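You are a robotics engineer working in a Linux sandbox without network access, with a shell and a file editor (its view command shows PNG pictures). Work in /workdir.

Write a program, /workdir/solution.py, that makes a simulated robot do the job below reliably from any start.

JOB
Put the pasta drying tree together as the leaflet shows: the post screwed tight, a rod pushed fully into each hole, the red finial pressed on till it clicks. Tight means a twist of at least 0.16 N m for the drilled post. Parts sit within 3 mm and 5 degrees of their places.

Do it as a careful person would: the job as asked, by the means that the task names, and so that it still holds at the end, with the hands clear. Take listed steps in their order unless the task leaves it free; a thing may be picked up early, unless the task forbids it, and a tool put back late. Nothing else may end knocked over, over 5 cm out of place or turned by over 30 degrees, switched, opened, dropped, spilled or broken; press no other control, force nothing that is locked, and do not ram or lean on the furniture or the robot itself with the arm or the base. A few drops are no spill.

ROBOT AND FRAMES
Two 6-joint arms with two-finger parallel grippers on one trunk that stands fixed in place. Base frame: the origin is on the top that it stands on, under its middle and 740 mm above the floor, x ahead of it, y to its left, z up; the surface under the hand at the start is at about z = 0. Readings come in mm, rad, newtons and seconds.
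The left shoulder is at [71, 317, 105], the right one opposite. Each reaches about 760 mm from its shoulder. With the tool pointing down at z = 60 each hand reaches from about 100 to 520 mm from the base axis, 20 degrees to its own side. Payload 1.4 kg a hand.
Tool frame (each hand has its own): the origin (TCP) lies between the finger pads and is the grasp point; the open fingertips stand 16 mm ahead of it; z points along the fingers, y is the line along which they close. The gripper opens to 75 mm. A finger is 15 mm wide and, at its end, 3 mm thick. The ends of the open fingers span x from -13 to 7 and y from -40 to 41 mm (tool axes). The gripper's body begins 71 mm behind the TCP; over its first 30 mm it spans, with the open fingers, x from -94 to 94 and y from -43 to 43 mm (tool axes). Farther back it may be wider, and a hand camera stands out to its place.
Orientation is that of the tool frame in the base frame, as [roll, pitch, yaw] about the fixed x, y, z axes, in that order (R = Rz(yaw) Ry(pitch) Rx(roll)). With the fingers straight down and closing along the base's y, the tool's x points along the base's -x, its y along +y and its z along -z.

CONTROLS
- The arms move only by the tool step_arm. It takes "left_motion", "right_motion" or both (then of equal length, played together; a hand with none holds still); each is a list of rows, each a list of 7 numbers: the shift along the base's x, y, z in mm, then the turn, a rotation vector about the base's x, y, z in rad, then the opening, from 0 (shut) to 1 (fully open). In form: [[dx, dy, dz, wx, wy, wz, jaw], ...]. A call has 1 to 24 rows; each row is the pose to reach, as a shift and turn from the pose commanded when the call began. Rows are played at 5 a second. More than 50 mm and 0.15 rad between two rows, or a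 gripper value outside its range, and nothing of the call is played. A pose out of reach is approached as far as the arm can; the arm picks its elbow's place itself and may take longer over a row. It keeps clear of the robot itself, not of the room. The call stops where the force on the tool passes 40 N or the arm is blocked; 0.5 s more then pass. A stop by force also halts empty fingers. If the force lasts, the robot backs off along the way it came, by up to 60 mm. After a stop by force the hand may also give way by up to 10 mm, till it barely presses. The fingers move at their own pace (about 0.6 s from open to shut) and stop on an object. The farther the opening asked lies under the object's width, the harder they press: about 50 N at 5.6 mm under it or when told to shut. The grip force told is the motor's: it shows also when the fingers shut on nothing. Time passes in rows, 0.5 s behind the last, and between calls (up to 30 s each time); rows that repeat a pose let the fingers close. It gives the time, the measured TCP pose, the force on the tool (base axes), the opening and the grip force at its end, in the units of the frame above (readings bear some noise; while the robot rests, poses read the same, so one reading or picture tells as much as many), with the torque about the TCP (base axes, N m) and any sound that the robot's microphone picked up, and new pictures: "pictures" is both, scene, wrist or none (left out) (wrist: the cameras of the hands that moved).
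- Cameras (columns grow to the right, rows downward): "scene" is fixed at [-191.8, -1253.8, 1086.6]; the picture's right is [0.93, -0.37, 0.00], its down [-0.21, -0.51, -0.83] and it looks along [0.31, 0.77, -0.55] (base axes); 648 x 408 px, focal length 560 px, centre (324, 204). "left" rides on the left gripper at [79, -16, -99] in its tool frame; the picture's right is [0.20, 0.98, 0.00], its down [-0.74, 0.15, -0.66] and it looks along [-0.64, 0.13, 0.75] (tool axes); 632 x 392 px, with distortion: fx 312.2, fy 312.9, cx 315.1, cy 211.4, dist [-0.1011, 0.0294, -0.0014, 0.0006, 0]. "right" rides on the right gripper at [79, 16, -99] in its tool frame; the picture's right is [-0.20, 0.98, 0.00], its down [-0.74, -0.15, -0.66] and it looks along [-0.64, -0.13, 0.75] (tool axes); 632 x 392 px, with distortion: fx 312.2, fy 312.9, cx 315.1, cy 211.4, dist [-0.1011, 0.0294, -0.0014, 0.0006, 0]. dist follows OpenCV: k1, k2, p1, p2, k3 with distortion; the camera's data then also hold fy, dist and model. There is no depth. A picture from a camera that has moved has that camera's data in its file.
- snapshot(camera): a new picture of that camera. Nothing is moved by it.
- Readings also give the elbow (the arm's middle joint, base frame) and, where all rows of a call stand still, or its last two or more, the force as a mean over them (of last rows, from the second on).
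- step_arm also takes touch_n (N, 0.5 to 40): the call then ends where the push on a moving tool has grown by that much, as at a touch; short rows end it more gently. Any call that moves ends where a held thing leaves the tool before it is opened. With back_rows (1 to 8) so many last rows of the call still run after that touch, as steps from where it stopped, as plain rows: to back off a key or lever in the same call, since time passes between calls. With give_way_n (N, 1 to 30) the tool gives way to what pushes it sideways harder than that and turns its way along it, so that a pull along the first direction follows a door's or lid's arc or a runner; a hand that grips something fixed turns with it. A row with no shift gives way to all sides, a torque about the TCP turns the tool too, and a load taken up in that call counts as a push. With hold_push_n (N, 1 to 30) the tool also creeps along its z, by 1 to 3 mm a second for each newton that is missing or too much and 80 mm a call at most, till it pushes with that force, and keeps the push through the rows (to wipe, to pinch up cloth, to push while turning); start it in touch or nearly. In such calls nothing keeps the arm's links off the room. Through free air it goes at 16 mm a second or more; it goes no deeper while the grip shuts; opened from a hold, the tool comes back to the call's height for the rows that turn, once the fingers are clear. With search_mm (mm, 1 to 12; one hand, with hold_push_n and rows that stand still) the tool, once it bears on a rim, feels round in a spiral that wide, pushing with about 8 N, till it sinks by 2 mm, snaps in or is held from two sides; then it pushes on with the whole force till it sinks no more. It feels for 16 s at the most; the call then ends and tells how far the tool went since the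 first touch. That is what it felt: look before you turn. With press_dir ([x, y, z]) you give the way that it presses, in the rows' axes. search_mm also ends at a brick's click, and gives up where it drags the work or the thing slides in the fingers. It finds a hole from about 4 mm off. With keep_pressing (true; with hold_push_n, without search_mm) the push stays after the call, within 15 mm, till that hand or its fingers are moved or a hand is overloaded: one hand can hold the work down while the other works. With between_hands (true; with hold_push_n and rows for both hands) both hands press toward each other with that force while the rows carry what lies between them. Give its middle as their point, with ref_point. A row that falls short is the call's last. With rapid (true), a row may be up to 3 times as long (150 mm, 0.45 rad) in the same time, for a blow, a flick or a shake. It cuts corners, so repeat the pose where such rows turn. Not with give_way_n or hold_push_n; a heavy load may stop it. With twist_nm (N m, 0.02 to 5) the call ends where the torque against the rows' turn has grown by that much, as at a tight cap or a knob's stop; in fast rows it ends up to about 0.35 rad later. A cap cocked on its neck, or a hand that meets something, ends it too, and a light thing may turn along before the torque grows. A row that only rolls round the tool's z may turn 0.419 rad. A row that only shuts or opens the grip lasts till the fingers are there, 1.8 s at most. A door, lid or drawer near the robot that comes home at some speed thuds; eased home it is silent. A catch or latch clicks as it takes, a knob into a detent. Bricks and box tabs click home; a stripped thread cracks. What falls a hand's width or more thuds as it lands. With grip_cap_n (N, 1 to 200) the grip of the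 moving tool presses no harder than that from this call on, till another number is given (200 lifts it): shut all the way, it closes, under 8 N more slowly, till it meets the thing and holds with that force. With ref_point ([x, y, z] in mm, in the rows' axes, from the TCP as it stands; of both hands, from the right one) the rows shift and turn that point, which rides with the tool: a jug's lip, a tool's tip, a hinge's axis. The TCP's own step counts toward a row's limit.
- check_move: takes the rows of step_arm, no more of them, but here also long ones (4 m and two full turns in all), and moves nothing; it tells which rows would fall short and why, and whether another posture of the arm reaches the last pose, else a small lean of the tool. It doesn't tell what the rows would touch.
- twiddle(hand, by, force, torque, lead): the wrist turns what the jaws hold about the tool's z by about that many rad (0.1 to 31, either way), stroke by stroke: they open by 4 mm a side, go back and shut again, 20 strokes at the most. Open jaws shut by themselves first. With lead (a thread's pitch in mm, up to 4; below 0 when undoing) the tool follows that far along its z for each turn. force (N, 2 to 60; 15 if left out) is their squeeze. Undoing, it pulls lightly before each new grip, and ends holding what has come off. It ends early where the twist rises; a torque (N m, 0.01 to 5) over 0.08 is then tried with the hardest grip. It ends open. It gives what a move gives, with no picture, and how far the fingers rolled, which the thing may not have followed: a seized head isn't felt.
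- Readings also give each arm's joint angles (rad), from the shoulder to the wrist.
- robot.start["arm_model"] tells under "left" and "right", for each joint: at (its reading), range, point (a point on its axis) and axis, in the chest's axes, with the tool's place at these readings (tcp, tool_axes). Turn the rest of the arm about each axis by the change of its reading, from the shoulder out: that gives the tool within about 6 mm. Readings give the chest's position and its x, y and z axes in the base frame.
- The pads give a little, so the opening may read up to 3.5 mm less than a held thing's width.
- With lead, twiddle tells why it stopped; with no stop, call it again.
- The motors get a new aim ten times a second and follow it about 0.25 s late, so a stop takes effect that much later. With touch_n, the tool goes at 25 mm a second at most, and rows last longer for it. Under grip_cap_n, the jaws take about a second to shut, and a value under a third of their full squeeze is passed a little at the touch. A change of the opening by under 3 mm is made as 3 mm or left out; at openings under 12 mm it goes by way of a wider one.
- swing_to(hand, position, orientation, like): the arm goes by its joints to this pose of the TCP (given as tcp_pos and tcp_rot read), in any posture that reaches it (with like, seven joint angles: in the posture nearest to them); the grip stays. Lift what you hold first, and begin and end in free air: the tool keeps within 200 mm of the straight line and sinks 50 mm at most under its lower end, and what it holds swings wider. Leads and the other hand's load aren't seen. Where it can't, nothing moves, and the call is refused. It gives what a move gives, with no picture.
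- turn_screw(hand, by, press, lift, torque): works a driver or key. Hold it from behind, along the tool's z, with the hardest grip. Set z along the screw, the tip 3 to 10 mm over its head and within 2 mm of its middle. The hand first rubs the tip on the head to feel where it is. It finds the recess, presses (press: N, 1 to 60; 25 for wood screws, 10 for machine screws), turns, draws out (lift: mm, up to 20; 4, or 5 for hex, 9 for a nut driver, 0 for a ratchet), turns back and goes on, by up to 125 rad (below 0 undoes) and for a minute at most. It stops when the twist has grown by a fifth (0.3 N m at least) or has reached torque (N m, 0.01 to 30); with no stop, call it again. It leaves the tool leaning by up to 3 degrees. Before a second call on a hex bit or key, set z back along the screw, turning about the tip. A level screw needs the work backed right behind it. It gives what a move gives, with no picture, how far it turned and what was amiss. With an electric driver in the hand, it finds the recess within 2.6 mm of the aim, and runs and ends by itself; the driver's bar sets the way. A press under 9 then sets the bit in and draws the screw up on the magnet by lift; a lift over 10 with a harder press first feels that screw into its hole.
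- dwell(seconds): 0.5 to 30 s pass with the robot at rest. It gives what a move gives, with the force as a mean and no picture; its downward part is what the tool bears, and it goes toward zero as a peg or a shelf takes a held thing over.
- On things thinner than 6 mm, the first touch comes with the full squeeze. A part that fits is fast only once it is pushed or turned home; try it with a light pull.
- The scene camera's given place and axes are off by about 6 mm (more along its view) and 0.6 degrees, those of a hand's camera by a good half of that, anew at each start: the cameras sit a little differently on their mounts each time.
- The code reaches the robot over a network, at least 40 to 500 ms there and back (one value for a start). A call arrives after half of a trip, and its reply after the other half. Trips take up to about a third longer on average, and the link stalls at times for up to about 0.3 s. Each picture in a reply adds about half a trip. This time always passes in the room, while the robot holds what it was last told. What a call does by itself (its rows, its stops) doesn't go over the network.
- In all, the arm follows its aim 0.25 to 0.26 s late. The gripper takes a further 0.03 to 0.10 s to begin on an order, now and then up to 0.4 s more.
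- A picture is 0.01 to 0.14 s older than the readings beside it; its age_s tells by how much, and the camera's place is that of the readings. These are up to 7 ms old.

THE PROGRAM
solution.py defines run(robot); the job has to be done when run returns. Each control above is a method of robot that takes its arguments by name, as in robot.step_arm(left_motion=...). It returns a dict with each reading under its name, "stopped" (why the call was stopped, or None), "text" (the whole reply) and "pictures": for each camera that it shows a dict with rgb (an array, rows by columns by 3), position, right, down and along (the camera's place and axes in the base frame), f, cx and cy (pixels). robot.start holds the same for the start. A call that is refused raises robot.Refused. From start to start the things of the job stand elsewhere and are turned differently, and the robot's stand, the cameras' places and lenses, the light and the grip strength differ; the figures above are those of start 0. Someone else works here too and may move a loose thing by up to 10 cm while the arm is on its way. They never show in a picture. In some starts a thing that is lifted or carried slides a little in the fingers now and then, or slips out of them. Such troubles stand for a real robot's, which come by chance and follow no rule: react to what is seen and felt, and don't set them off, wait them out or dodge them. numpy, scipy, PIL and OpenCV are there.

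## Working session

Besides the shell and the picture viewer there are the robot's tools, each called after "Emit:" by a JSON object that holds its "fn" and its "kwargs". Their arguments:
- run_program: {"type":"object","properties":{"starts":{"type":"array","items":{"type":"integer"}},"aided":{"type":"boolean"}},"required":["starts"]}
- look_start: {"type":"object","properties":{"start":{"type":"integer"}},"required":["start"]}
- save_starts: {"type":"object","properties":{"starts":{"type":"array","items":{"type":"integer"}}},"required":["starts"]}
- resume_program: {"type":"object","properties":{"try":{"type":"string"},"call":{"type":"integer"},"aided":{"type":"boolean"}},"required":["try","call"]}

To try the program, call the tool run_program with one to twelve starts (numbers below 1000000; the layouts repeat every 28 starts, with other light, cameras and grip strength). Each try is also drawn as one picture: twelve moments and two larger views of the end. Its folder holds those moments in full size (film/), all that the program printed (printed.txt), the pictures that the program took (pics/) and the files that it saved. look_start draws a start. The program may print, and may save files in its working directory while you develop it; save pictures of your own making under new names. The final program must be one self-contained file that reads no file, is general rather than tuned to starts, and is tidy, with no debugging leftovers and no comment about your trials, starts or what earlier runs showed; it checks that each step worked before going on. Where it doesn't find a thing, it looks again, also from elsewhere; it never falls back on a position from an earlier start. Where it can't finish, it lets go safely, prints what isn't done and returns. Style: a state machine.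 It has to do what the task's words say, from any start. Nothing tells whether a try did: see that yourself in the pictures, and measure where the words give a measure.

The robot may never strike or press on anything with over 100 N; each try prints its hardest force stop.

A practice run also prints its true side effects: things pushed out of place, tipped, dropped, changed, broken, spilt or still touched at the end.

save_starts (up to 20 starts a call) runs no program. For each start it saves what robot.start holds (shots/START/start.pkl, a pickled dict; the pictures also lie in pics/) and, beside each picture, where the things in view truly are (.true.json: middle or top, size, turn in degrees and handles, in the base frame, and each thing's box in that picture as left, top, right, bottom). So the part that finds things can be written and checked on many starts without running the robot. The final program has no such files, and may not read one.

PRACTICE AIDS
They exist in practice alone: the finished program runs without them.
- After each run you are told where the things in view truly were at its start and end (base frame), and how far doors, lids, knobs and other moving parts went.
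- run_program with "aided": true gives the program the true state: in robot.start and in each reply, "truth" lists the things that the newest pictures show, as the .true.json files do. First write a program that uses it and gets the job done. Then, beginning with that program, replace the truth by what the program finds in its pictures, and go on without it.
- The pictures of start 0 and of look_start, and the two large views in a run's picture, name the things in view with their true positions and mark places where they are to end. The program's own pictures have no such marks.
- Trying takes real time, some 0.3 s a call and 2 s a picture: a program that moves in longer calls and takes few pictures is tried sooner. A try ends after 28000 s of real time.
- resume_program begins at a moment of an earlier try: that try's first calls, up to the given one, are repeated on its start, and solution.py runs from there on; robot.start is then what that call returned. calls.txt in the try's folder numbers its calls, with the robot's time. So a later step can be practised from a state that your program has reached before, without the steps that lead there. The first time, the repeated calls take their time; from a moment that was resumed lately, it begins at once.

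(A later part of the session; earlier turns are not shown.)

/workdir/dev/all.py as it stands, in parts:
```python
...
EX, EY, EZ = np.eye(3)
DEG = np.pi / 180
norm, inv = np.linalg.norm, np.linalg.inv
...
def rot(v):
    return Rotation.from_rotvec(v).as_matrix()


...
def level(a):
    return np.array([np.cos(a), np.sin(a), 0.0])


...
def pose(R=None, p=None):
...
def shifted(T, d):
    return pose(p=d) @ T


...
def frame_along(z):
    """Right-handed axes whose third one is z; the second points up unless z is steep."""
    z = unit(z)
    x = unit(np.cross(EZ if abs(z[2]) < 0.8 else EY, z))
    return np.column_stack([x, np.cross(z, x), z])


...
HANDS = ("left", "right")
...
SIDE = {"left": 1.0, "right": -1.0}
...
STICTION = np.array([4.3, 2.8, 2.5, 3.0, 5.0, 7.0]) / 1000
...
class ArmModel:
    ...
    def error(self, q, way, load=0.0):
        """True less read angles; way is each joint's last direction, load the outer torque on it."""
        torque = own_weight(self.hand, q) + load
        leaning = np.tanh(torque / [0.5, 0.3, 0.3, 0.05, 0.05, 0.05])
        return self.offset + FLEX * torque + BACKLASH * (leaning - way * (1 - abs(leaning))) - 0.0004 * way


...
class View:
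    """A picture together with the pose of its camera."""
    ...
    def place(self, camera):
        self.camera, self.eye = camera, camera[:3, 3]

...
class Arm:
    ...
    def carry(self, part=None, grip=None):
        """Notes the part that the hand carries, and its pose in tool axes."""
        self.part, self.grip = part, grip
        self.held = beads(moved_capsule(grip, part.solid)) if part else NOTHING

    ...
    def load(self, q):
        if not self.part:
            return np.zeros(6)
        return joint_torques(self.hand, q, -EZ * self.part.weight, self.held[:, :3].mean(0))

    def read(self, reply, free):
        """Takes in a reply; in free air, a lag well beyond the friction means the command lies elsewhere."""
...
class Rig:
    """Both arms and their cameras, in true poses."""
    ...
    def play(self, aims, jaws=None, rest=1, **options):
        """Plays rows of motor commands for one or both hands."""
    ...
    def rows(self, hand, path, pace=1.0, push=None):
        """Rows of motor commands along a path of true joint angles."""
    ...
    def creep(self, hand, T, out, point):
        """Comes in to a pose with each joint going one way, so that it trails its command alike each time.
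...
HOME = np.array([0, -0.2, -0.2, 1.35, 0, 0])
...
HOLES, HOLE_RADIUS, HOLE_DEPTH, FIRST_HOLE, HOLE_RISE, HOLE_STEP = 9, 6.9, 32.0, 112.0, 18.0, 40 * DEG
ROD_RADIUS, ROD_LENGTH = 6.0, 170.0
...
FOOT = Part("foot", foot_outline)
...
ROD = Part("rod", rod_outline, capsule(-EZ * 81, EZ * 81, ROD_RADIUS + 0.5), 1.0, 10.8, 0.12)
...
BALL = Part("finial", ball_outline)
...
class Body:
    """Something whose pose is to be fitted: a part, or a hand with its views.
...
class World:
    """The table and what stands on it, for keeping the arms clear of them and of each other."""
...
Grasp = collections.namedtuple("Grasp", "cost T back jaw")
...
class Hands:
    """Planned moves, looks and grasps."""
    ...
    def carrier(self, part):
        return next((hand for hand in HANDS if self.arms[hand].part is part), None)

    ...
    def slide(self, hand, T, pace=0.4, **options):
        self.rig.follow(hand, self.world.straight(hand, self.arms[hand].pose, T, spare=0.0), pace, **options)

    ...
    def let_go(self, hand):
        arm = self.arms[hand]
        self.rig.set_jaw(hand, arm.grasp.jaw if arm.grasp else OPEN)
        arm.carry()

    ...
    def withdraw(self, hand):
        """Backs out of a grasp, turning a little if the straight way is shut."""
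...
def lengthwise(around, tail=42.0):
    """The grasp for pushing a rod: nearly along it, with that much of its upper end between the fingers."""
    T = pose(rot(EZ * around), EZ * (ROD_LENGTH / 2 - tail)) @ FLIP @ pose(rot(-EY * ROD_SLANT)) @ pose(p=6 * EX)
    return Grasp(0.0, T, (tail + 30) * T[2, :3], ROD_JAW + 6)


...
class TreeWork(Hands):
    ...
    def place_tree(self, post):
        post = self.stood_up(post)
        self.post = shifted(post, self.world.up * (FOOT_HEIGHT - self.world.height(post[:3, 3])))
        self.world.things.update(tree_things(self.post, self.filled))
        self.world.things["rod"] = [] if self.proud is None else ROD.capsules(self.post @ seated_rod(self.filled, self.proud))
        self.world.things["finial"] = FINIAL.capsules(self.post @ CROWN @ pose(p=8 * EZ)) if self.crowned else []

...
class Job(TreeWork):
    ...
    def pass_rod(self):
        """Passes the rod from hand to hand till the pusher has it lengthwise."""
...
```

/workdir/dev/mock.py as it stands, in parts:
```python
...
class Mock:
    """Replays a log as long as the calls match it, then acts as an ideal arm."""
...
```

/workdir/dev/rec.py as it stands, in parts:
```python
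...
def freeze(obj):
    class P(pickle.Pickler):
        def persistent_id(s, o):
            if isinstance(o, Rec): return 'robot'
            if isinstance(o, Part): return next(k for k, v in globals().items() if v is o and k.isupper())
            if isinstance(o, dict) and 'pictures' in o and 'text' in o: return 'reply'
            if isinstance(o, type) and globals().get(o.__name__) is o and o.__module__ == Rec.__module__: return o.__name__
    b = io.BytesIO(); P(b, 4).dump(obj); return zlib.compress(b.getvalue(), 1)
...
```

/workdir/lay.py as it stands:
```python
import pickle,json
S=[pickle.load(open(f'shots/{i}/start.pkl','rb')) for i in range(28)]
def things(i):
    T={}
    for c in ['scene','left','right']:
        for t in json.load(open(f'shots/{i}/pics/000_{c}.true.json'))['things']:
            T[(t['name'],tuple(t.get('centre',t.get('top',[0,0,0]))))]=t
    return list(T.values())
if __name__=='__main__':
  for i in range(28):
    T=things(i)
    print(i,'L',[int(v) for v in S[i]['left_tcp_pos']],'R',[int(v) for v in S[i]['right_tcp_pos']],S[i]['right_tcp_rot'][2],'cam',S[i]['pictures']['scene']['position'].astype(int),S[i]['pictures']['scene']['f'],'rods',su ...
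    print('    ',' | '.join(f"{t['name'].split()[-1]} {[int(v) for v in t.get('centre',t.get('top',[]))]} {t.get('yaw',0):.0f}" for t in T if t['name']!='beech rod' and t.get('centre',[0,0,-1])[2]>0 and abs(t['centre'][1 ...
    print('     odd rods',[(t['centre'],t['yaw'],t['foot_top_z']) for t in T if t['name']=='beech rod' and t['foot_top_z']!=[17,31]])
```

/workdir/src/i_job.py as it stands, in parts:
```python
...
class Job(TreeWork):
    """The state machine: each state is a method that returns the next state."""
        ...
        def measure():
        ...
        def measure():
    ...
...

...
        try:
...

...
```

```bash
('def with_holes','def bar'),'''def with_holes(views, T, filled=0, swing=np.pi):
    """The post turned about its axis so that its holes and rods lie where the views show them, and how well they do."""
    turns = np.arange(-swing, swing, 1.2 * DEG if filled else 3 * DEG)
    contrast = hole_contrast(views, T, turns, range(filled, HOLES))
    for k in range(filled):
        ways = np.array([level(turn + k * HOLE_STEP) for turn in turns]) @ T[:3, :3].T
        total, count = rod_contrast(views, apply(T, hole_mouth(k)[2] * EZ) + np.multiply.outer(np.arange(30, 155, 12), ways), ways)
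        contrast += (total - 0.02 * count).sum(0) / 2
    return contrast.max(), T @ pose(rot(EZ * turns[(contrast - 0.1 * abs(turns) / swing).argmax()]))


''','''    return np.vstack([washer, bevel_outline(eye, FOOT_RADIUS, 0, FOOT_BEVEL, 60),
                      rim_outline(eye, FOOT_RADIUS, -FOOT_HEIGHT, -1, 40)])''','''    return np.vstack([washer, bevel_outline(eye, FOOT_RADIUS, 0, FOOT_BEVEL, 60)])''')
sub('c','        self.touching = set()\n','        self.touching, self.jolted = set(), set()\n',
'''                    self.arms[hand].command = pose_read(hand, reply)
''','''                    self.arms[hand].command = pose_read(hand, reply)
''','''"out of reach" in reply["text"]:
''','''"out of reach" in reply["text"]:
                self.jolted.update(aims)
                #: say('  STOP', _n(self), extra(reply))
''','''        self.touching.discard(hand)
        self.take(self.reply)''','''        self.touching.discard(hand)
        self.jolted.discard(hand)
        self.take(self.reply)''',
'''        if path is None:
            raise''','''        if path is None or np.isnan(path).any():
            raise''')
sub('g','''        taking.grasp, giving.grasp = None, Grasp(0, None, -55 * EZ, part.width + 20)
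''','''        giving.carry()
        taking.grasp, giving.grasp = None, Grasp(0, None, -55 * EZ, part.width + 16)
''','''            if taking is not None and world.gaps(taker, taking, other=bare[:FIRST_FINGER_BALL]).min() > 18:
''','''            shut = world.body(giver, giving[-1], self.arms[giver].width, NOTHING)
            if taking is not None and world.gaps(taker, taking, other=bare[:FIRST_FINGER_BALL]).min() > 18 and \\
                    world.gaps(taker, taking[-1], self.arms[giver].width, other=np.vstack([bare, shut])) > 1:
''',
'''        return Body(arm.part, arm.pose @ arm.grip, [4, 0.8, 4, 0.012, 0.08, 0.03], inv(arm.grip)[:3, 3])
''','''        return Body(arm.part, arm.pose @ arm.grip, [4, 0.8, 4, 0.08 if arm.part is FINIAL else 0.012, 0.08, 0.03], inv(arm.grip)[:3, 3])

    def lay_down(self, hand, avoid):
        """Sets the carried part on the table, as flat as the grip allows and clear of these capsules."""
        world, arm, options = self.world, self.arms[hand], []
        for _ in range(4000):
            T = pose(tool_axes(*world.random.uniform([-2, 0, -2.4], [2, 1.5, 2.4])), world.random.uniform([150, -450, 0], [400, 450, 0]))
            T = shifted(T, -world.up * (world.height(apply(T, arm.held[:, :3])) - arm.held[:, 3]).min())
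            if world.reach(hand, T) is not None and capsule_gaps(apply(T, arm.held[:, :3]), avoid).min() > 45:
                options.append((world.height(apply(T, arm.held[:, :3])).mean() + abs(T[1, 3]) / 20, T))
        for _, T in sorted(options, key=lambda option: option[0]):
            back = 70 * world.up @ T[:3, :3]
            path = world.approach(hand, T, back, other=NOTHING, touch=["table"], floor=25)
            if path is not None:
                self.go(hand, path[0])
                self.rig.touching.add(hand)
                arm.grasp = Grasp(0, None, back, arm.width + 20)
                self.slide(hand, T, 0.15)
                self.let_go(hand)
                return self.withdraw(hand)
        raise Trouble(f"no place to lay the {arm.part.name} down")
''')
E
python3 /tmp/ed.py
cat > src/i_job.py <<'E'


# -------------------------------------------------------------------- the job

SITE_NEAR, SITE_FAR = np.array([325.0, 100.0]), np.array([370.0, 170.0])
THREAD_TURN, PATIENCE, MOST_STEPS = 1100 * DEG, 7, 300


def foot_capsules(T):
    return [moved_capsule(T, capsule([x, -y, -12], [x, y, -12], 12))
            for x, y in (FOOT_RADIUS - 10) * ring(20)[:10, :2]]


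class Job(TreeWork):
    """The state machine: each state is a method that returns the next state."""

    def __init__(self, robot):
        super().__init__(robot)
        self.foot = self.site = self.finial = self.around = self.entry = self.needed = None
        self.rods, self.last_seen = [], np.array([330.0, 0, 0])
        self.standing = self.retightened = self.clicked = False
        self.screwed = self.allowed = 0.0
        self.setbacks = collections.Counter()

    def neighbours(self):
        things = [c for rod in self.rods for c in ROD.capsules(rod)] + foot_capsules(self.post if self.standing else self.foot)
        return things + ([] if self.finial is None else FINIAL.capsules(self.finial))

    def downward(self, T):
        """The way around a lying cylinder that points down."""
        return heading(-self.world.up @ T[:3, :3])

    def best_rods(self, views):
        rods = sorted(find_rods(views), key=lambda rod: -rod.share)
        return [rod.T for rod in rods[:HOLES - self.filled]]

    def survey(self):
        shots = survey(self.rig)
        sightings, spots = calibrate({hand: arm.model for hand, arm in self.arms.items()}, shots)
        if sightings.min() < 100:
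            raise Trouble("the cameras show too little to measure the arms by")
        self.rig.take(self.rig.reply)
        views, world = [shot[3] for shot in shots], self.world
        world.up = upright(views)
        self.foot = (find_foot(views) or self.search(find_foot, self.last_seen)).T
        world.base = self.foot[:3, 3] - FOOT_HEIGHT * world.up
        world.clutter = clutter_spheres(spots, world.height(spots))
        post, ball = find_lying_post(views), find_ball(views)
        self.post, self.finial, self.rods = post and post.T, ball and ball.T, self.best_rods(views)
        #: say('  found', post is not None, ball is not None, len(self.rods), sightings)
        return self.fetch_post

    def next_task(self):
        """The state that follows from how far the job has come."""
        if not self.standing:
            return self.set_post if self.carrier(POST) else self.fetch_post
        if not self.tight:
            return self.screw_post
        if self.filled < HOLES:
            return self.turn_tree if self.proud is None else self.check_rod
        if not self.retightened:
            return self.retighten
        if not self.crowned:
            return self.pass_finial if self.carrier(FINIAL) else self.fetch_finial
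        return self.finish if self.clicked else self.press_finial

    # The post

    def fetch_post(self):
        if self.post is None:
            self.post = self.search(find_lying_post, self.last_seen).T
        T, self.post, self.last_seen = self.post, None, apply(self.post, EZ * 150)
        self.world.things["loose post"] = POST.capsules(T)
        grasps = [Grasp(abs(along - 150) / 60 + abs(lean) + abs(pitch - 0.1),
                        crosswise(along, self.downward(T) + lean, pitch, 0), -65 * EZ, POST_JAW)
                  for along in (120, 150, 180) for lean in (0, -0.3, 0.3, -0.6, 0.6) for pitch in (-0.1, 0.1, 0.3, 0.5)]
        plans = [(self.plan_pick(hand, POST, T, grasps, self.neighbours()), hand) for hand in HANDS]
        plans = [(grasp.cost + abs(norm(self.foot[:3, 3] - ARM_BASE[hand]) - 430) / 150, grasp, hand) for grasp, hand in plans if grasp]
        if not plans:
            raise Trouble("the post is out of reach")
        _, grasp, hand = min(plans, key=lambda plan: plan[0])
        self.pick(hand, Body(BARE_POST, T, [3, 3, 3, 0.02, 0.02, 0.1], EZ * 150), POST, grasp)
        return self.set_post

    def set_post(self):
        """Stands the post on the foot's stud."""
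        hand, world, up = self.carrier(POST), self.world, self.world.up
        arm = self.arms[hand]

        def over(height, turn):
            return pose(frame_along(up) @ rot(EZ * turn), self.foot[:3, 3] + up * height) @ inv(arm.grip)

        def ease(turn):
            T = over(0, turn)
            paths = [world.approach(hand, T, back, 10, 0.1, held=NOTHING, other=NOTHING, floor=25)
                     for back in (45 * up @ T[:3, :3], POST_BACK)]
            return sum(-9 if path is None else slack(path).min() - 0.3 * abs(path[0, 4]) for path in paths)

        def measure():
            post, foot = self.in_hand(hand), Body(FOOT, self.foot, [5, 5, 2.5, 0.005, 0.005, 0])
            fit_together([post, foot, trusted(self.look(hand)), loose(self.look(OTHER[hand]))], (12, 8, 4, 2, 1.5))
            if not foot.plain(0.5):
                self.foot = self.search(find_foot, self.foot[:3, 3]).T
                raise Trouble("the foot isn't where it was")
            if not post.plain():
                raise Trouble("the post isn't seen in the hand")
            grip = inv(arm.pose) @ post.T
            self.post = pose(self.stood_up(post.T)[:3, :3], foot.T[:3, 3])
            return shifted(self.post, up * STUD_LENGTH) @ inv(grip), up, grip[:3, 3]

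        self.stand_aside(OTHER[hand])
        self.go(hand, world.reach(hand, over(40, max(np.arange(0, 360, 10) * DEG, key=ease))), floor=35)
        facing = unit(arm.pose[:2, 2])
        self.look_at(OTHER[hand], np.vstack([apply(self.foot, 70 * ring(6)), self.foot[:3, 3] + 130 * up]), 230,
                     lambda o: 2 * abs(elevation(o) - 0.5) + abs(unit(o[:2]) @ facing))
        self.enter(hand, measure, 4.5)
        self.standing, self.screwed = True, 0.0
        self.place_tree(self.post)
        self.leave(hand, Grasp(0, None, POST_BACK, POST_JAW))
        self.holder = nearer_hand(self.post[:3, 3])
        self.pusher, mirror = OTHER[self.holder], [1, SIDE[self.holder]]
        self.site = np.clip(self.post[:2, 3] * mirror, SITE_NEAR, SITE_FAR) * mirror
        return self.screw_post

    def screw_post(self):
        """Turns the post till it drags the pressed-down foot round, which takes well over the twist asked for."""
        world, still = self.world, np.zeros(3)
        hand, (turn, (height, yaw, pitch)) = self.best_stroke(np.pi, still)
        poses = [on_post(self.post, height, yaw - t, pitch) for t in np.linspace(-0.3, turn + 0.2, 8)]
        side = level(heading(ARM_BASE[OTHER[hand]] - self.post[:3, 3]))
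        self.withdraw(OTHER[hand])
        world.things["sweep"] = [moved_capsule(T, capsule([-44, 0, -166], [x, 0, -100], 55)) for T in poses for x in (-60, 65)]
        view = self.look_at(OTHER[hand], apply(self.post, FOOT_RADIUS * ring(8)), 250,
                            lambda o: 2 * abs(elevation(o) - 0.7) + 0.2 * angle(o, side), ["post"])
        del world.things["sweep"]
        grain, press = None, 3.0
        for _ in range(30):
            post, foot = self.see_tree(view)
            before, grain = grain, foot_grain(view, foot.T, POST.capsules(post.T))
            if before is not None:
                dragged = grain_turn(before, grain)
                self.screwed += turn - dragged
                #: V > 1 and say('  screwed', self.screwed / DEG, dragged / DEG, 'gap', (post.T - foot.T)[:3, 3] @ world.up, *[t[1:3] for t in last_true(self, 'post', 'foot')])
                if dragged > 25 * DEG and (self.screwed > THREAD_TURN or press > 10):
                    self.tight = True
                    return self.find_tree
                press = press + 4 if dragged > 25 * DEG else 0.0 if self.screwed > 1.6 * THREAD_TURN else press
            turn, place = self.plan_stroke(hand, np.pi, still) or (0, None)
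            if not turn:
                raise Trouble("no room to turn the post")
            self.stroke(hand, (turn, place), press, still)
            view = self.look(OTHER[hand])
        raise Trouble("the post doesn't get tight")

    def find_tree(self):
        """Looks at the tree afresh, to learn where it stands and how its holes are turned."""
        self.stand_aside(self.holder)
        near = heading(ARM_BASE[self.pusher] - self.post[:3, 3]) + self.world.random.normal(0, 0.15)
        views = [self.look_at(self.pusher, apply(self.post, [EZ * 0, EZ * POST_LENGTH]), 330,
                              lambda o: 2 * angle(o, level(near + side) + 0.5 * EZ), ["post", "rods"]) for side in (-0.5, 0.5)]
        foot = find_foot(views) or self.search(find_foot, self.post[:3, 3])
        self.foot, self.last_seen = foot.T, foot.T[:3, 3]
        self.place_tree(pose(self.post[:3, :3], foot.T[:3, 3]))
        if not self.tight and vote(views, apply(self.post, np.outer(range(60, 260, 10), EZ)), stained).mean() < 0.25:
            self.standing, self.post, self.world.things["post"] = False, None, []
        else:
            self.see_tree(*views, swing=np.pi * self.tight)
        return self.next_task()

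    # The rods

    def turn_tree(self):
        """Slides and turns the tree till the next hole faces a way in which the arms are strong."""
        grip = inv(lengthwise(0).T)
        phases = SIDE[self.pusher] * np.arange(60, 140, 4) * DEG - self.filled * HOLE_STEP
        forces = [self.plan_push(pose(rot(EZ * phase), np.r_[self.site, self.post[2, 3]]), grip)[0] for phase in phases]
        goal = phases[ndimage.gaussian_filter1d(forces, 2.5, mode="constant").argmax()]
        for strokes in range(8):
            left = (heading(self.post[:3, 0]) - goal + 0.5) % (2 * np.pi) - 0.5
            away = np.r_[self.site - self.post[:2, 3], 0]
            #: V > 1 and say('  left', left / DEG, away, max(forces), *[t[1:3] for t in last_true(self, 'post', 'foot')])
            if abs(left) < 0.08 and norm(away) < 14:
                break
            drift = unit(away) * min(norm(away), 40)
            hand, plan = self.best_stroke(left, drift)
            self.stand_aside(OTHER[hand])
            self.stroke(hand, plan, 1 - TREE_WEIGHT - self.filled * ROD.weight, drift)
            self.see_tree(self.look(hand), swing=0.15 + 0.2 * abs(plan[0]))
        for hand in HANDS:
            self.withdraw(hand)
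        return self.find_tree if strokes > 2 else self.pass_rod if self.carrier(ROD) else self.fetch_rod

    def fetch_rod(self):
        if not self.rods:
            self.rods = self.search(self.best_rods, self.last_seen)
        plans, rods = [], self.rods
        for (i, T), hand in itertools.product(enumerate(rods), HANDS):
            grasps = [Grasp(abs(along) / 30 + 1.5 * abs(lean) + abs(pitch),
                            end @ crosswise(along, self.downward(T @ end) + lean, pitch, 7.5), -60 * EZ, ROD_JAW)
                      for end in (np.eye(4), FLIP) for along in (0, -20, 20, -55, 55)
                      for lean in (0, -0.2, 0.2, -0.4, 0.4) for pitch in (0, -0.25, 0.25, -0.5, 0.5)]
            self.rods = rods[:i] + rods[i + 1:]
            grasp = self.plan_pick(hand, ROD, T, grasps, self.neighbours())
            if grasp:
                plans.append((grasp.cost + 0.5 * (hand == self.pusher) + norm((T - self.post)[:3, 3]) / 1000, T, self.rods, hand, grasp))
        if not plans:
            self.rods = []
            raise Trouble("no rod is within reach")
        _, T, self.rods, hand, grasp = min(plans, key=lambda plan: plan[0])
        self.last_seen = T[:3, 3]
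        self.pick(hand, Body(ROD, T, [4, 1.5, 4, 0.01, 0.04, 0]), ROD, grasp)
        return self.pass_rod

    def pass_rod(self):
        """Passes the rod from hand to hand till the pusher has it lengthwise."""
        giver, random = self.carrier(ROD), self.world.random
        grip = self.arms[giver].grip
        if giver == self.pusher and abs(grip[2, 2]) > 0.9 and grip[2, 3] > 15:
            self.arms[giver].carry(ROD, grip @ FLIP if grip[2, 2] > 0 else grip)
            return self.hold_post

        def offer():
            end = FLIP if random.random() < 0.5 else np.eye(4)
            if giver == self.holder or random.random() < 0.5:
                grasp = lengthwise(random.uniform(0, 2 * np.pi))
            else:
                T = crosswise(random.choice([-60, 60]), random.uniform(0, 2 * np.pi), random.uniform(-0.5, 0.5), 4)
                grasp = Grasp(0.0, T, -50 * EZ, ROD_JAW)
            return grasp._replace(T=end @ grasp.T, cost=0.5 * abs((grip @ end @ grasp.T)[1, 1]))

        self.hand_over(giver, offer)
        return self.pass_rod

    def hold_post(self):
        grip = self.arms[self.pusher].grip if self.proud is None else inv(lengthwise(0, 64).T)
        self.allowed, place, self.around = self.plan_push(self.post, grip)
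        #: V > 1 and say('  plan', self.allowed, np.array(place or 0), self.around, 'hole', heading((self.post @ hole_frame(self.filled))[:3, 2]) / DEG)
        if not self.allowed:
            raise Trouble("the next hole is out of reach")
        self.grip_post(self.holder, *place)
        return self.start_rod if self.proud is None else self.regrip_rod

    def start_rod(self):
        """Sets the rod's tip into the mouth of the next hole."""
        hand, k = self.pusher, self.filled
        arm, grips = self.arms[hand], []
        ready = seated_rod(k, HOLE_DEPTH) @ pose(rot(EZ * self.around))

        def measure():
            rod, bodies = self.in_hand(hand), self.tree_bodies()
            fit_together([rod, trusted(self.look(hand)), loose(self.look(self.holder))] + bodies, (10, 6, 3, 2, 1.5, 1))
            if not (rod.plain() and bodies[0].plain(0.55)):
                raise Trouble("rod and hole aren't seen together")
            grips.append(inv(arm.pose) @ rod.T)
            #: V > 2 and say('   tip in tool', rod_ends(grips[-1])[0], 'hole', apply(bodies[0].T, hole_mouth(k)), heading((bodies[0].T @ hole_frame(k))[:3, 2]) / DEG)
            return bodies[0].T @ ready @ inv(grips[-1]), (bodies[0].T @ ready)[:3, 2], rod_ends(grips[-1])[0]

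        self.go(hand, self.world.reach(hand, self.post @ ready @ pose(p=25 * EZ) @ inv(arm.grip), 0.02), floor=35)
        (aligned, out, tip), depth = self.enter(hand, measure, 2.0)
        self.entry = aligned[:3, :3], out, tip, depth
        return self.push_rod

    def regrip_rod(self):
        """Takes a fresh grip on a rod that sticks half way, with its end close to the palm."""
        hand, grasp = self.pusher, lengthwise(self.around, 64)
        grasp = grasp._replace(back=grasp.back * 0.95)
        T = self.post @ seated_rod(self.filled, self.proud)
        self.go(hand, self.world.reach(hand, T @ grasp.T @ pose(p=grasp.back), 0.0), grasp.jaw, floor=35)
        T = self.see_rod(self.look(hand))[1].T
        self.close_on(hand, ROD, T @ grasp.T, grasp)
        tool = self.arms[hand].pose
        self.entry = tool[:3, :3], T[:3, 2], apply(inv(tool), rod_ends(T)[0]), HOLE_DEPTH - self.proud
        self.needed += 5
        return self.push_rod

    def push_rod(self):
        """Pushes the rod home against the holder, harder and harder till it moves and then till it stops."""
        pusher, holder = self.arms[self.pusher], self.arms[self.holder]
        axes, out, tip, first = self.entry
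        held, point = holder.q, apply(inv(holder.pose) @ pusher.pose, tip)
        force, depth, sliding = 8.0, first, None if self.proud is None else self.needed
        for _ in range(40):
            goal = pose(axes, apply(holder.pose, point) - out * (depth - first) - axes @ tip)
            self.rig.lean({self.pusher: (ik(self.pusher, goal), -out * force, tip),
                           self.holder: (held, out * force * HOLDER_SHARE, point)})
            before, depth = depth, first + (apply(holder.pose, point) - apply(pusher.pose, tip)) @ out
            #: V > 1 and say('   push', force, depth, apply(holder.pose, point) - apply(fk(self.holder, held), point), rotvec(pusher.pose[:3, :3] @ axes.T) / DEG)
            if sliding or depth > first + 7:
                sliding, self.proud, pusher.grasp = sliding or force, max(HOLE_DEPTH - depth, 0), lengthwise(0, ROD_LENGTH - norm(tip))
                self.needed = sliding
                pusher.carry()
            stalled = depth - before < 0.5 and (force >= self.allowed or depth > HOLE_DEPTH - 4 and force >= sliding + 4)
            if stalled or depth > HOLE_DEPTH + 10:
                break
            if depth - before < 3:
                force = min(max(force + 3, (self.needed or 0) - 3), self.allowed)
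        self.rig.relax(*HANDS)
        if not sliding:
            raise Trouble("the rod doesn't go in")
        self.let_go(self.pusher)
        self.withdraw(self.pusher)
        self.let_go(self.holder)
        return self.check_rod

    def see_rod(self, view):
        """Fits the tree with the rod that sticks in the next hole; returns the post and that rod."""
        bodies = self.tree_bodies()
        rod = Body(ROD, self.post @ seated_rod(self.filled, self.proud), [0.3, 0.3, 8, 0.03, 0.03, 0], -EZ * 60, carrier=bodies[0])
        fit_together(bodies + [rod, trusted(view)], (12, 6, 3))
        slides = np.arange(-32, 33)
        inside, beyond = (rod_contrast([view], apply(rod.T, np.add.outer(slides, ROD_LENGTH / 2 + reach)[..., None] * EZ),
                                       rod.T[:3, 2])[0].mean(1) for reach in (np.arange(-12, -1), np.arange(2, 13)))
        rod.T = rod.T @ pose(p=EZ * slides[(inside - beyond - abs(slides) / 1000).argmax()])
        fit_together(bodies + [rod, trusted(view)], (4, 3, 2, 1.5))
        if not (rod.plain() and bodies[0].plain(0.55)):
            raise Trouble("the rod isn't seen in its hole")
        return bodies[0], rod

    def check_rod(self):
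        """Looks from the side at how far the rod stands out."""
        self.place_tree(self.post)
        T = self.post @ seated_rod(self.filled, self.proud)
        rise = self.world.random.uniform(0.4, 0.8)
        post, rod = self.see_rod(self.look_at(self.pusher, apply(T, [-50 * EZ, 20 * EZ, 95 * EZ]), 200,
                                              lambda o: 3 * abs(o @ T[:3, 2]) + abs(elevation(o) - rise), ["rod"]))
        self.proud = max((inv(post.T @ seated_rod(self.filled)) @ rod.T)[2, 3], 0)
        #: say('  rod', self.filled, 'needed', self.needed, 'of', self.allowed, 'proud', (inv(post.T @ seated_rod(self.filled)) @ rod.T)[2, 3], rod.share, [round(norm(np.array(t[1])[:2] - p[1][:2]) - 74, 1) for t in last_true(self, 'rod') for p in last_true(self, 'post') if abs(t[1][2] - 136 - 18 * self.filled) < 8])
        if self.proud < 2:
            self.filled, self.proud = self.filled + 1, None
        else:
            self.setback("the rod stands out")
        self.place_tree(post.T)
        return self.next_task() if self.proud is None else self.hold_post

    def retighten(self):
        """Drags the pressed-down foot round once more, in case the work on the rods has eased the thread."""
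        hand, plan = self.best_stroke(0.6, np.zeros(3))
        self.stand_aside(OTHER[hand])
        self.stroke(hand, plan, 3.0, np.zeros(3))
        self.retightened = True
        self.see_tree(self.look(hand), swing=0.6)
        return self.find_tree

    # The finial

    def fetch_finial(self):
        world = self.world
        if self.finial is None:
            self.finial = self.search(find_ball, self.last_seen).T
        centre, self.finial = self.finial[:3, 3], None
        hand, self.last_seen = nearer_hand(centre), centre
        near = heading(ARM_BASE[hand] - centre) + world.random.normal(0, 0.2)
        ways = [level(near + side) + 0.55 * EZ for side in (-1.3, 0, 1.3)] + [EZ]
        views = [self.look_at(hand, centre + 20 * ring(4), 150, lambda o: 3 * angle(o, way)) for way in ways]
        ball = find_ball(views)
        if ball is None:
            raise Trouble("the finial isn't where it was")
        cameras = [loose(view) for view in views[:-1]] + [trusted(views[-1])]
        fit_together([ball] + cameras, (4, 3, 2))
        T = with_collar([camera.views[0] for camera in cameras], ball.T[:3, 3]).T
        #: say('  finial', T[:3, 3], 'tilt', angle(T[:3, 2], world.up) / DEG, last_true(self, 'finial'))
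        grasps = []
        for pitch in np.arange(-180, 180, 6) * DEG:
            detour = self.plan_crown(hand, inv(on_finial(0, pitch).T)) is None
            for grasp in (on_finial(around, pitch) for around in np.arange(0, 360, 10) * DEG):
                x, y, z = world.up @ (T @ grasp.T)[:3, :3]
                if z < -0.7 and abs(y) < 0.25:
                    grasps.append(grasp._replace(cost=detour + abs(x + 0.45) + 3 * abs(y)))
        grasp = self.plan_pick(hand, FINIAL, T, grasps, self.neighbours())
        if grasp is None:
            raise Trouble("the finial is out of reach")
        self.pick(hand, Body(FINIAL, T, [2, 2, 2, 0, 0, 0]), FINIAL, grasp)
        return self.pass_finial

    def pass_finial(self):
        """Passes the finial from hand to hand till one has it by a grip with which it can set it on."""
        giver, random = self.carrier(FINIAL), self.world.random
        if self.plan_crown(giver, self.arms[giver].grip) is not None:
            return self.set_finial
        fitting = [pitch for pitch in np.arange(-0.6, 1, 0.1)
                   if all(self.plan_crown(OTHER[giver], inv(on_finial(0, pitch + d).T)) is not None for d in (-0.1, 0.1))]

        def offer():
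            detour = not fitting or random.random() < 0.3
            pitch = random.uniform(-np.pi, np.pi) if detour else random.choice(fitting)
            return on_finial(random.choice([-1, 1]) * random.normal(np.pi / 2, 0.2), pitch)._replace(cost=3.0 * detour)

        self.hand_over(giver, offer)
        return self.pass_finial

    def set_finial(self):
        """Sets the finial on the post's peg."""
        hand, up = self.carrier(FINIAL), self.world.up
        arm, top = self.arms[hand], apply(self.post, EZ * POST_LENGTH)

        def measure():
            finial, bodies = self.in_hand(hand), self.tree_bodies()
            fit_together([finial, trusted(self.look(hand)), loose(self.look(OTHER[hand]))] + bodies, (8, 5, 3, 2, 1.5, 1))
            if not (finial.plain() and bodies[0].plain(0.55)):
                raise Trouble("finial and post aren't seen together")
            end, axes = apply(inv(arm.pose) @ finial.T, -EZ * COLLAR_END), turn_onto(finial.T[:3, 2], up) @ arm.pose[:3, :3]
            #: V > 1 and say('   finial', end, angle(finial.T[:3, 2], up) / DEG, last_true(self, 'finial', 'post'))
            return pose(axes, apply(bodies[0].T, EZ * (POST_LENGTH + PEG_LENGTH)) - axes @ end), up, end

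        self.stand_aside(OTHER[hand])
        self.go(hand, self.world.reach(hand, shifted(self.plan_crown(hand, arm.grip), 40 * up)))
        self.look_at(OTHER[hand], top + np.outer([-40, 12, 25, 40], up), 200,
                     lambda o: 2 * abs(elevation(o) - 0.1) + 2 * abs(o @ unit(across(arm.pose[:3, 2], up))), ["post"])
        self.enter(hand, measure, 3.0)
        self.crowned = True
        self.leave(hand, Grasp(0, None, 10 * up @ arm.pose[:3, :3] - 40 * EZ, FINIAL_JAW))
        self.withdraw(hand)
        return self.press_finial

    def see_finial(self, hand):
        """The finial's pose on the peg as this hand sees it, and how far it is from home."""
        bodies = self.tree_bodies()
        finial = Body(FINIAL, self.post @ CROWN @ pose(p=4 * EZ), [1, 1, 6, 0.05, 0.05, 0], carrier=bodies[0])
        fit_together([finial, trusted(self.look(hand)), loose(self.look(OTHER[hand]))] + bodies, (10, 6, 3, 2, 1.5, 1))
        if bodies[0].plain(0.55) and vote([self.look(OTHER[hand])], apply(finial.T, 8 * ring(8)), red).mean() < 0.2:
            self.crowned, self.last_seen = False, self.post[:3, 3]
        if not (self.crowned and finial.plain() and bodies[0].plain(0.55)):
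            raise Trouble("the finial isn't seen on the post")
        #: V > 1 and say('   gap', (inv(bodies[0].T @ CROWN) @ finial.T)[:3, 3], last_true(self, 'finial', 'post'))
        return finial.T, (inv(bodies[0].T @ CROWN) @ finial.T)[2, 3]

    def press_finial(self):
        """Presses on the finial with shut fingertips, harder and harder till it clicks."""
        self.place_tree(self.post)
        up, top = self.world.up, apply(self.post @ CROWN, EZ * (BALL_TOP + 4))
        most, hand, axes, tip = self.plan_press(top)
        #: V > 1 and say('   press', most, hand, tip)
        arm = self.arms[hand]
        self.stand_aside(OTHER[hand])
        self.go(hand, self.world.reach(hand, pose(axes, top + 25 * up - axes @ tip)), 0.0)
        self.look_at(OTHER[hand], top - np.outer([0, 35, 70], up), 200,
                     lambda o: 2 * abs(elevation(o) - 0.1) + abs(o @ unit(across(axes[:, 2], up))), ["post", "finial"])
        top = apply(self.see_finial(hand)[0], EZ * BALL_TOP)
        arm.bias = np.zeros(6)
        self.rig.creep(hand, pose(axes, top + 3 * up - axes @ tip), up, tip)
        self.rig.touching.add(hand)
        arm.grasp = Grasp(0, None, 25 * up @ axes, 0.0)
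        self.rig.press(hand, -4 * up, [-3 * up], tip)
        for force in np.linspace(5, most, 8):
            self.rig.lean({hand: (ik(hand, pose(axes, top + up * ((apply(arm.pose, tip) - top) @ up) - axes @ tip)), -force * up, tip)})
            #: V > 1 and say('   press', force, apply(arm.pose, tip) - top, extra(self.rig.reply))
            if "click" in self.rig.reply["text"]:
                self.clicked = True
                break
        self.rig.relax(hand)
        self.withdraw(hand)
        gap = self.see_finial(hand)[1]
        self.clicked = gap < (2.5 if self.clicked else 0.7)
        if not self.clicked:
            raise Trouble("the finial doesn't click home")
        return self.finish

    # Trouble and the end

    def setback(self, why):
        print(f"Trouble: {why}.")
        #: say('  TROUBLE', _n(self.rig), why, [(f.name, f.lineno) for f in traceback.extract_tb(getattr(why, '__traceback__', None))][1:])
        self.setbacks[self.stage()] += 1

    def stage(self):
        return self.standing, self.tight, self.filled, self.crowned

    def step(self, state):
        try:
            state = state()
        except (Trouble, self.rig.robot.Refused) as trouble:
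            self.setback(trouble)
            state = self.recover
        return self.give_up if state and self.setbacks[self.stage()] > PATIENCE else state

    def free_hands(self):
        """Eases off, lets go of what isn't carried and backs away."""
        self.world.things.pop("sweep", None)
        if self.rig.touching:
            self.rig.relax(*self.rig.touching)
        for hand in (self.pusher, self.holder):
            arm = self.arms[hand]
            if arm.part and not arm.holds(arm.part):
                self.last_seen = arm.pose[:3, 3]
                self.post = None if arm.part is POST else self.post
                arm.carry()
            if arm.grasp and not arm.part:
                self.let_go(hand)
            self.withdraw(hand)
        self.rig.touching.clear()

    def recover(self):
        self.free_hands()
        for hand in list(self.rig.jolted):
            self.rig.shake_down(hand)
        return self.survey if self.foot is None else self.find_tree if self.standing else self.next_task()

    def finish(self):
        for hand in HANDS:
            self.stand_aside(hand)
        print("The tree is put together.")

    def give_up(self):
        with contextlib.suppress(Trouble, self.rig.robot.Refused):
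            self.free_hands()
        for hand in HANDS:
            with contextlib.suppress(Trouble, self.rig.robot.Refused):
                if self.arms[hand].part:
                    self.lay_down(hand, self.neighbours())
                self.stand_aside(hand)
        undone = [("the post isn't screwed tight", not self.tight), (f"{HOLES - self.filled} rods aren't in", self.filled < HOLES),
                  ("the finial isn't pressed on", not self.clicked), ("the hands may not be clear", self.clicked)]
        print("Not done: " + "; ".join(text for text, true in undone if true) + ".")


def run(robot):
    job = Job(robot)
    state = job.survey
    for _ in range(MOST_STEPS):
        state = job.step(state)
        if state is None:
            return
    job.give_up()
E
cat > /tmp/ed.py <<'E'
exec(open('dev/sub.py').read())
sub('a','import copy\n','import contextlib\nimport copy\n')
sub('g',('    def pick(self','    def plan_meeting'),'''    def pick(self, hand, seen, part, grasp):
        """Takes up a lying part, after fitting it to a last look from close by."""
        arm = self.arms[hand]
        self.go(hand, self.world.reach(hand, seen.T @ grasp.T @ pose(p=grasp.back)), grasp.jaw, floor=35)
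        self.world.things.pop("loose " + part.name, None)
        fit_together([seen, trusted(self.look(hand))], (8, 4, 2))
        if not seen.plain(0.6, 16):
            raise Trouble(f"the {part.name} isn't where it was")
        self.close_on(hand, part, seen.T @ grasp.T, grasp)
        arm.carry(part, part.centred(inv(arm.pose) @ seen.T))
        arm.grasp = grasp._replace(back=(grasp.back + 60 * self.world.up @ arm.pose[:3, :3]) / 2)
        self.withdraw(hand)
        if not arm.holds(part):
            raise Trouble(f"the {part.name} didn't come along")

''','''                return giving[-1], taking[0], grasp
        return None

    def hand_over(self, giver, meeting):
        given, waiting, grasp = meeting
''','''                return giving[-1], taking[0], grasp
        raise Trouble("the hands find no place to meet")

    def hand_over(self, giver, offer):
        given, waiting, grasp = self.plan_meeting(giver, offer)
''','''    def withdraw(self, hand):''','''    def leave(self, hand, grasp):
        """Lets go of a part that its seat now bears; grasp tells the way out."""
        arm = self.arms[hand]
        arm.carry()
        arm.grasp = grasp
        self.rig.relax(hand)
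        self.let_go(hand)

    def withdraw(self, hand):''')
sub('dev/job.py','np.array(plan) * [1 / DEG, 1, 1 / DEG, 1]','np.r_[plan[0], plan[1]] * [1 / DEG, 1, 1 / DEG, 1]',"lambda s, r, hand, plan, *a, **k: V > 1 and","lambda s, r, hand, plan, *a, **k: V > 1 + (not s.tight) and",
"'find_ball', '<listcomp>'","'find_ball', '<listcomp>'","            J.state = nxt and nxt.__name__\n","            J.state = nxt and nxt.__name__\n            if SKIP_RODS and J.state == 'turn_tree': J.state = 'press_finial' if J.crowned else 'pass_finial' if J.carrier(FINIAL) else 'fetch_finial'\n",
'STOP = None;','SKIP_RODS = 0; STOP = None;',"lambda s, r, hand, T, out, point: V > 1","lambda s, r, hand, T, out, point: V > 2","lambda s, r, hand, part, T, g: V > 1","lambda s, r, hand, part, T, g: V > 2")
E
python3 /tmp/ed.py; cat dev/mock.py | head -60; cat dev/guard.py
```

```text
exec(open('/workdir/dev/off.py').read())
class Mock:
    """Replays a log as long as the calls match it, then acts as an ideal arm."""
    Refused=RuntimeError
    def __init__(s,L,n):s.L=L;s.i=0;s.n=n;s.start=L[0][2];s.last=s.start if n>0 else [r for k,_,r in L[:len(L) if n==0 else 1-n] if k=='step_arm'][-1];s.pic={};s.cmd={}
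    def snapshot(s,camera):
        s.i+=1
        if s.i<=s.n:s.pic[camera]=s.L[s.i][2]
        return s.pic.get(camera) or next((r for _,_,r in s.L[::-1] if 'rgb' in r['pictures'].get(camera,{})),None) or OTHERLOG[0][2]
    def dwell(s,**a):return s.last
    def step_arm(s,**a):
        s.i+=1
        if s.i<=s.n:s.last=s.L[s.i][2];return s.last
        r=dict(s.last)
        for h in HANDS:
            if h+'_motion' in a:
                M=np.array(a[h+'_motion']);assert len(M)<=24;D=np.diff(np.vstack([np.zeros(7),M]),axis=0);assert norm(D[:,:3],axis=1).max()<50,D
                C=s.cmd.get(h,pose_read(h,r));q=joints_read(h,r);k=SIDE[h]
                for m in M:s.cmd[h]=pose(rot(m[3:6])@C[:3,:3],C[:3,3]+m[:3]);c=ik(h,s.cmd[h]);q=np.clip(q,c-STICTION,c+STICTION)
                T=fk(h,q)
                r[h+'_tcp_pos']=T[:3,3];r[h+'_tcp_rot']=Rotation.from_matrix(T[:3,:3]).as_euler('xyz');r[h+'_grip_width']=M[-1,6]*75
                r[h+'_joint angles']=[-k*q[0],q[1],0,q[2]+np.pi/2,q[3],k*q[4]+np.pi/2,-k*q[5]]
        s.last=r;return r
if __name__=='__main__':
    OTHERLOG=load_log('007_start3')
    L=load_log(sys.argv[1]);os.makedirs('/tmp/mock',exist_ok=True);os.system('rm -f /tmp/mock/*');src=open('/workdir/solution.py').read();os.chdir('/tmp/mock')
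    exec(compile(src,'/workdir/solution.py','exec'));run(Mock(L,int(sys.argv[2])));os.system('cat out.txt')

def _guard(seconds):
    import os, signal, sys, threading, traceback
    def late(*a):
        raise KeyboardInterrupt('watchdog')
    try:
        signal.signal(signal.SIGALRM, late); signal.alarm(int(seconds))
    except Exception as e:
        print('no alarm', e)
    def kill():
        print('WATCHDOG kill')
        for f in sys._current_frames().values(): print(''.join(traceback.format_stack(f)))
        sys.stdout.flush(); os._exit(1)
    t = threading.Timer(seconds + 60, kill); t.daemon = True; t.start()
```

```bash
cd /workdir
cat > dev/dry.py <<'E'
__name__='x';exec(open('/workdir/dev/mock.py').read())
import lay,traceback
class Dry(Mock):
    def __init__(s,start):s.start=s.last=start;s.i=s.n=0;s.cmd={};s.t=0;s.part=None
    def step_arm(s,**a):
        r=Mock.step_arm(s,**a);s.t+=0.9+0.2*max(len(v) for v in a.values());r['stopped']=None;r['text']='click'
        for h in HANDS:
            if r[h+'_grip_width']==0:r[h+'_grip_width']=W.get(h,0)
        return r
W={}
def fit_together(bodies,reaches):
    for b in bodies:b.share,b.count=1,100
_co=Hands.close_on
def co(s,h,part,*a):W[h]=part.width;_co(s,h,part,*a)
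Hands.close_on=co
def look(s,h,margin=3):
    s.robot.t+=.5;v=copy.copy(V0);v.place(s.arms[h].pose@s.arms[h].model.mount);return v
Rig.look=look;Rig.lean=Rig.press=lambda *a:None
_aim=Arm.aim_for;Arm.aim_for=lambda s,q,way,push=None:q-s.model.error(q,way,s.load(q))+STICTION*way
def enter(s,h,measure,sunk):
    told=mouth,out,end=measure();s.rig.creep(h,shifted(mouth,4*out),out,end);s.slide(h,shifted(mouth,-(sunk+2)*out));s.rig.touching.add(h);a=s.arms[h];a.grasp=Grasp(0,None,25*out@a.pose[:3,:3],a.width+25);return told,4
Hands.enter=enter
def push_rod(s):
    a=s.arms[s.pusher];s.slide(s.pusher,shifted(a.pose,-s.entry[1]*(28 if s.proud is None else s.proud)));again=s.proud is None and s.filled==i%9;s.proud=6*again;s.needed=17;a.grasp=lengthwise(0,ROD_LENGTH-norm(s.entry[2]));a.carry();A.append(int(s.allowed))
    s.let_go(s.pusher);s.withdraw(s.pusher);s.let_go(s.holder);return s.check_rod
Job.push_rod=push_rod
grain_turn=lambda a,b:1.0*(J.screwed>1400*DEG);foot_grain=lambda *a:0
find_foot=lambda v:Body(FOOT,pose(p=J.post[:3,3]),1);find_ball=lambda v:Body(BALL,FIN,1);with_collar=lambda v,c:Body(BALL,FIN,1)
with_holes=lambda v,T,*a:(1,T);vote=lambda *a:np.ones(3);rod_contrast=lambda v,p,w:(np.zeros(p.shape[:-1]),0)
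Job.best_rods=lambda s,v:[pose(frame_along(EX),[330,-SIDE[s.holder]*200,24])]
def setback(s,why):
    print('   !',st.__name__,s.filled,why,[(f.name,f.lineno) for f in traceback.extract_tb(getattr(why,'__traceback__',None))][1:]) if why!='the rod stands out' else 0;s.setbacks[s.stage()]+=3
Job.setback=setback
for i in map(int,sys.argv[1:]):
    T=lay.things(i%28);g=lambda n:[t for t in T if n in t['name'] and 'board' not in t['name']];V0=View(lay.S[i%28]['pictures']['left'],np.eye(4))
    J=Job(Dry(lay.S[i%28]));J.rig.play({h:J.rig.rows(h,[HOME]) for h in HANDS});t0=time.time();A=[]
    J.foot=pose(p=np.r_[g('foot')[0]['centre'][:2],24]);p=g('post')[0];z=level((p['yaw']+90)*DEG);J.post=pose(frame_along(z)@rot(EZ*i),p['centre']-143.5*z)
    J.rods=[pose(frame_along(level(t['yaw']*DEG)),t['centre']) for t in g('rod')]
    f=(g('finial') or [dict(centre=[480,300,26],yaw=0,tilt=0)])[0];FIN=pose(rot(EZ*(f['yaw']*DEG+i//28))@rot(EY*DEG*[f.get('tilt',0),101,180][i//28]),f['centre']);J.finial=FIN
    st=J.fetch_post;C=collections.Counter()
    try:
        for n in range(200):
            C[st.__name__]+=1;st=J.step(st)
            if i>=28 and st==J.fetch_rod:J.filled=9;J.place_tree(J.post@pose(rot(-EZ*8*HOLE_STEP)));J.rods=[];st=J.retighten
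            if st is None:break
    except Exception:traceback.print_exc()
    print(i,'done' if C['finish'] else 'FAIL',A,'pass',C['pass_finial']-1,'find',C['find_tree'],'sim',int(J.rig.robot.t),'cpu',int(time.time()-t0),flush=True)
E
export OMP_NUM_THREADS=1; (timeout 500 python3 dev/dry.py 0 > /tmp/d0 2>&1 & timeout 500 python3 dev/dry.py 8 > /tmp/d1 2>&1; wait); cat /tmp/d0 /tmp/d1
```

```text
   ! pass_rod 7 the hands find no place to meet [('pass_rod', 2169), ('hand_over', 1666), ('plan_meeting', 1663)]
   ! pass_rod 7 the hands find no place to meet [('pass_rod', 2169), ('hand_over', 1666), ('plan_meeting', 1663)]
   ! pass_rod 7 the hands find no place to meet [('pass_rod', 2169), ('hand_over', 1666), ('plan_meeting', 1663)]
Not done: 2 rods aren't in; the finial isn't pressed on.
0 FAIL [28, 28, 28, 28, 27, 27, 27, 27] pass -1 find 4 sim 1029 cpu 34
   ! pass_rod 5 the hands find no place to meet [('pass_rod', 2169), ('hand_over', 1666), ('plan_meeting', 1663)]
   ! pass_rod 5 the hands find no place to meet [('pass_rod', 2169), ('hand_over', 1666), ('plan_meeting', 1663)]
   ! pass_rod 5 the hands find no place to meet [('pass_rod', 2169), ('hand_over', 1666), ('plan_meeting', 1663)]
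Not done: 4 rods aren't in; the finial isn't pressed on.
8 FAIL [28, 28, 28, 28, 28] pass -1 find 3 sim 810 cpu 27
```

```bash
cd /workdir && cat > /tmp/t.py <<'E'
import sys;sys.argv=['x']+sys.argv[1:]
src=open('dev/dry.py').read().replace("Job.setback=setback","""def setback(s,why):
    if why!='the rod stands out':raise SystemError(why)
Job.setback=setback""").replace("traceback.print_exc()","pass")
exec(src)
h=J.carrier(ROD);print(h,J.holder,J.arms[h].grip,{k:len(v) for k,v in J.world.things.items()},J.post[:3,3])
J.rig.robot=None;J.rig.reply=None;open('/tmp/J.frz','wb').write(freeze(J))
cnt=collections.Counter();_ap=World.approach
def ap(s,hand,T,back,margin=5.,*a,**k):
    r=_ap(s,hand,T,back,margin,*a,**k);cnt[hand,margin,r is not None]+=1;return r
World.approach=ap
try:J.pass_rod()
except Exception as e:print(repr(e))
print(cnt)
E
OMP_NUM_THREADS=1 python3 /tmp/t.py 8 2>&1 | tail -12
```

```text
8 FAIL [28, 28, 28, 28, 28] pass -1 find 1 sim 761 cpu 22
right right [[ 1.   0.   0.2  3.8]
 [ 0.   1.   0.   0. ]
 [-0.2  0.   1.  42.1]
 [ 0.   0.   0.   1. ]] {'post': 1, 'rods': 5, 'rod': 0, 'finial': 0} [ 324.8 -109.    24. ]
Trouble('the hands find no place to meet')
Counter({('right', 20, False): 327, ('right', 20, True): 53, ('left', 20, True): 28, ('left', 3, False): 28, ('left', 20, False): 25})
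```

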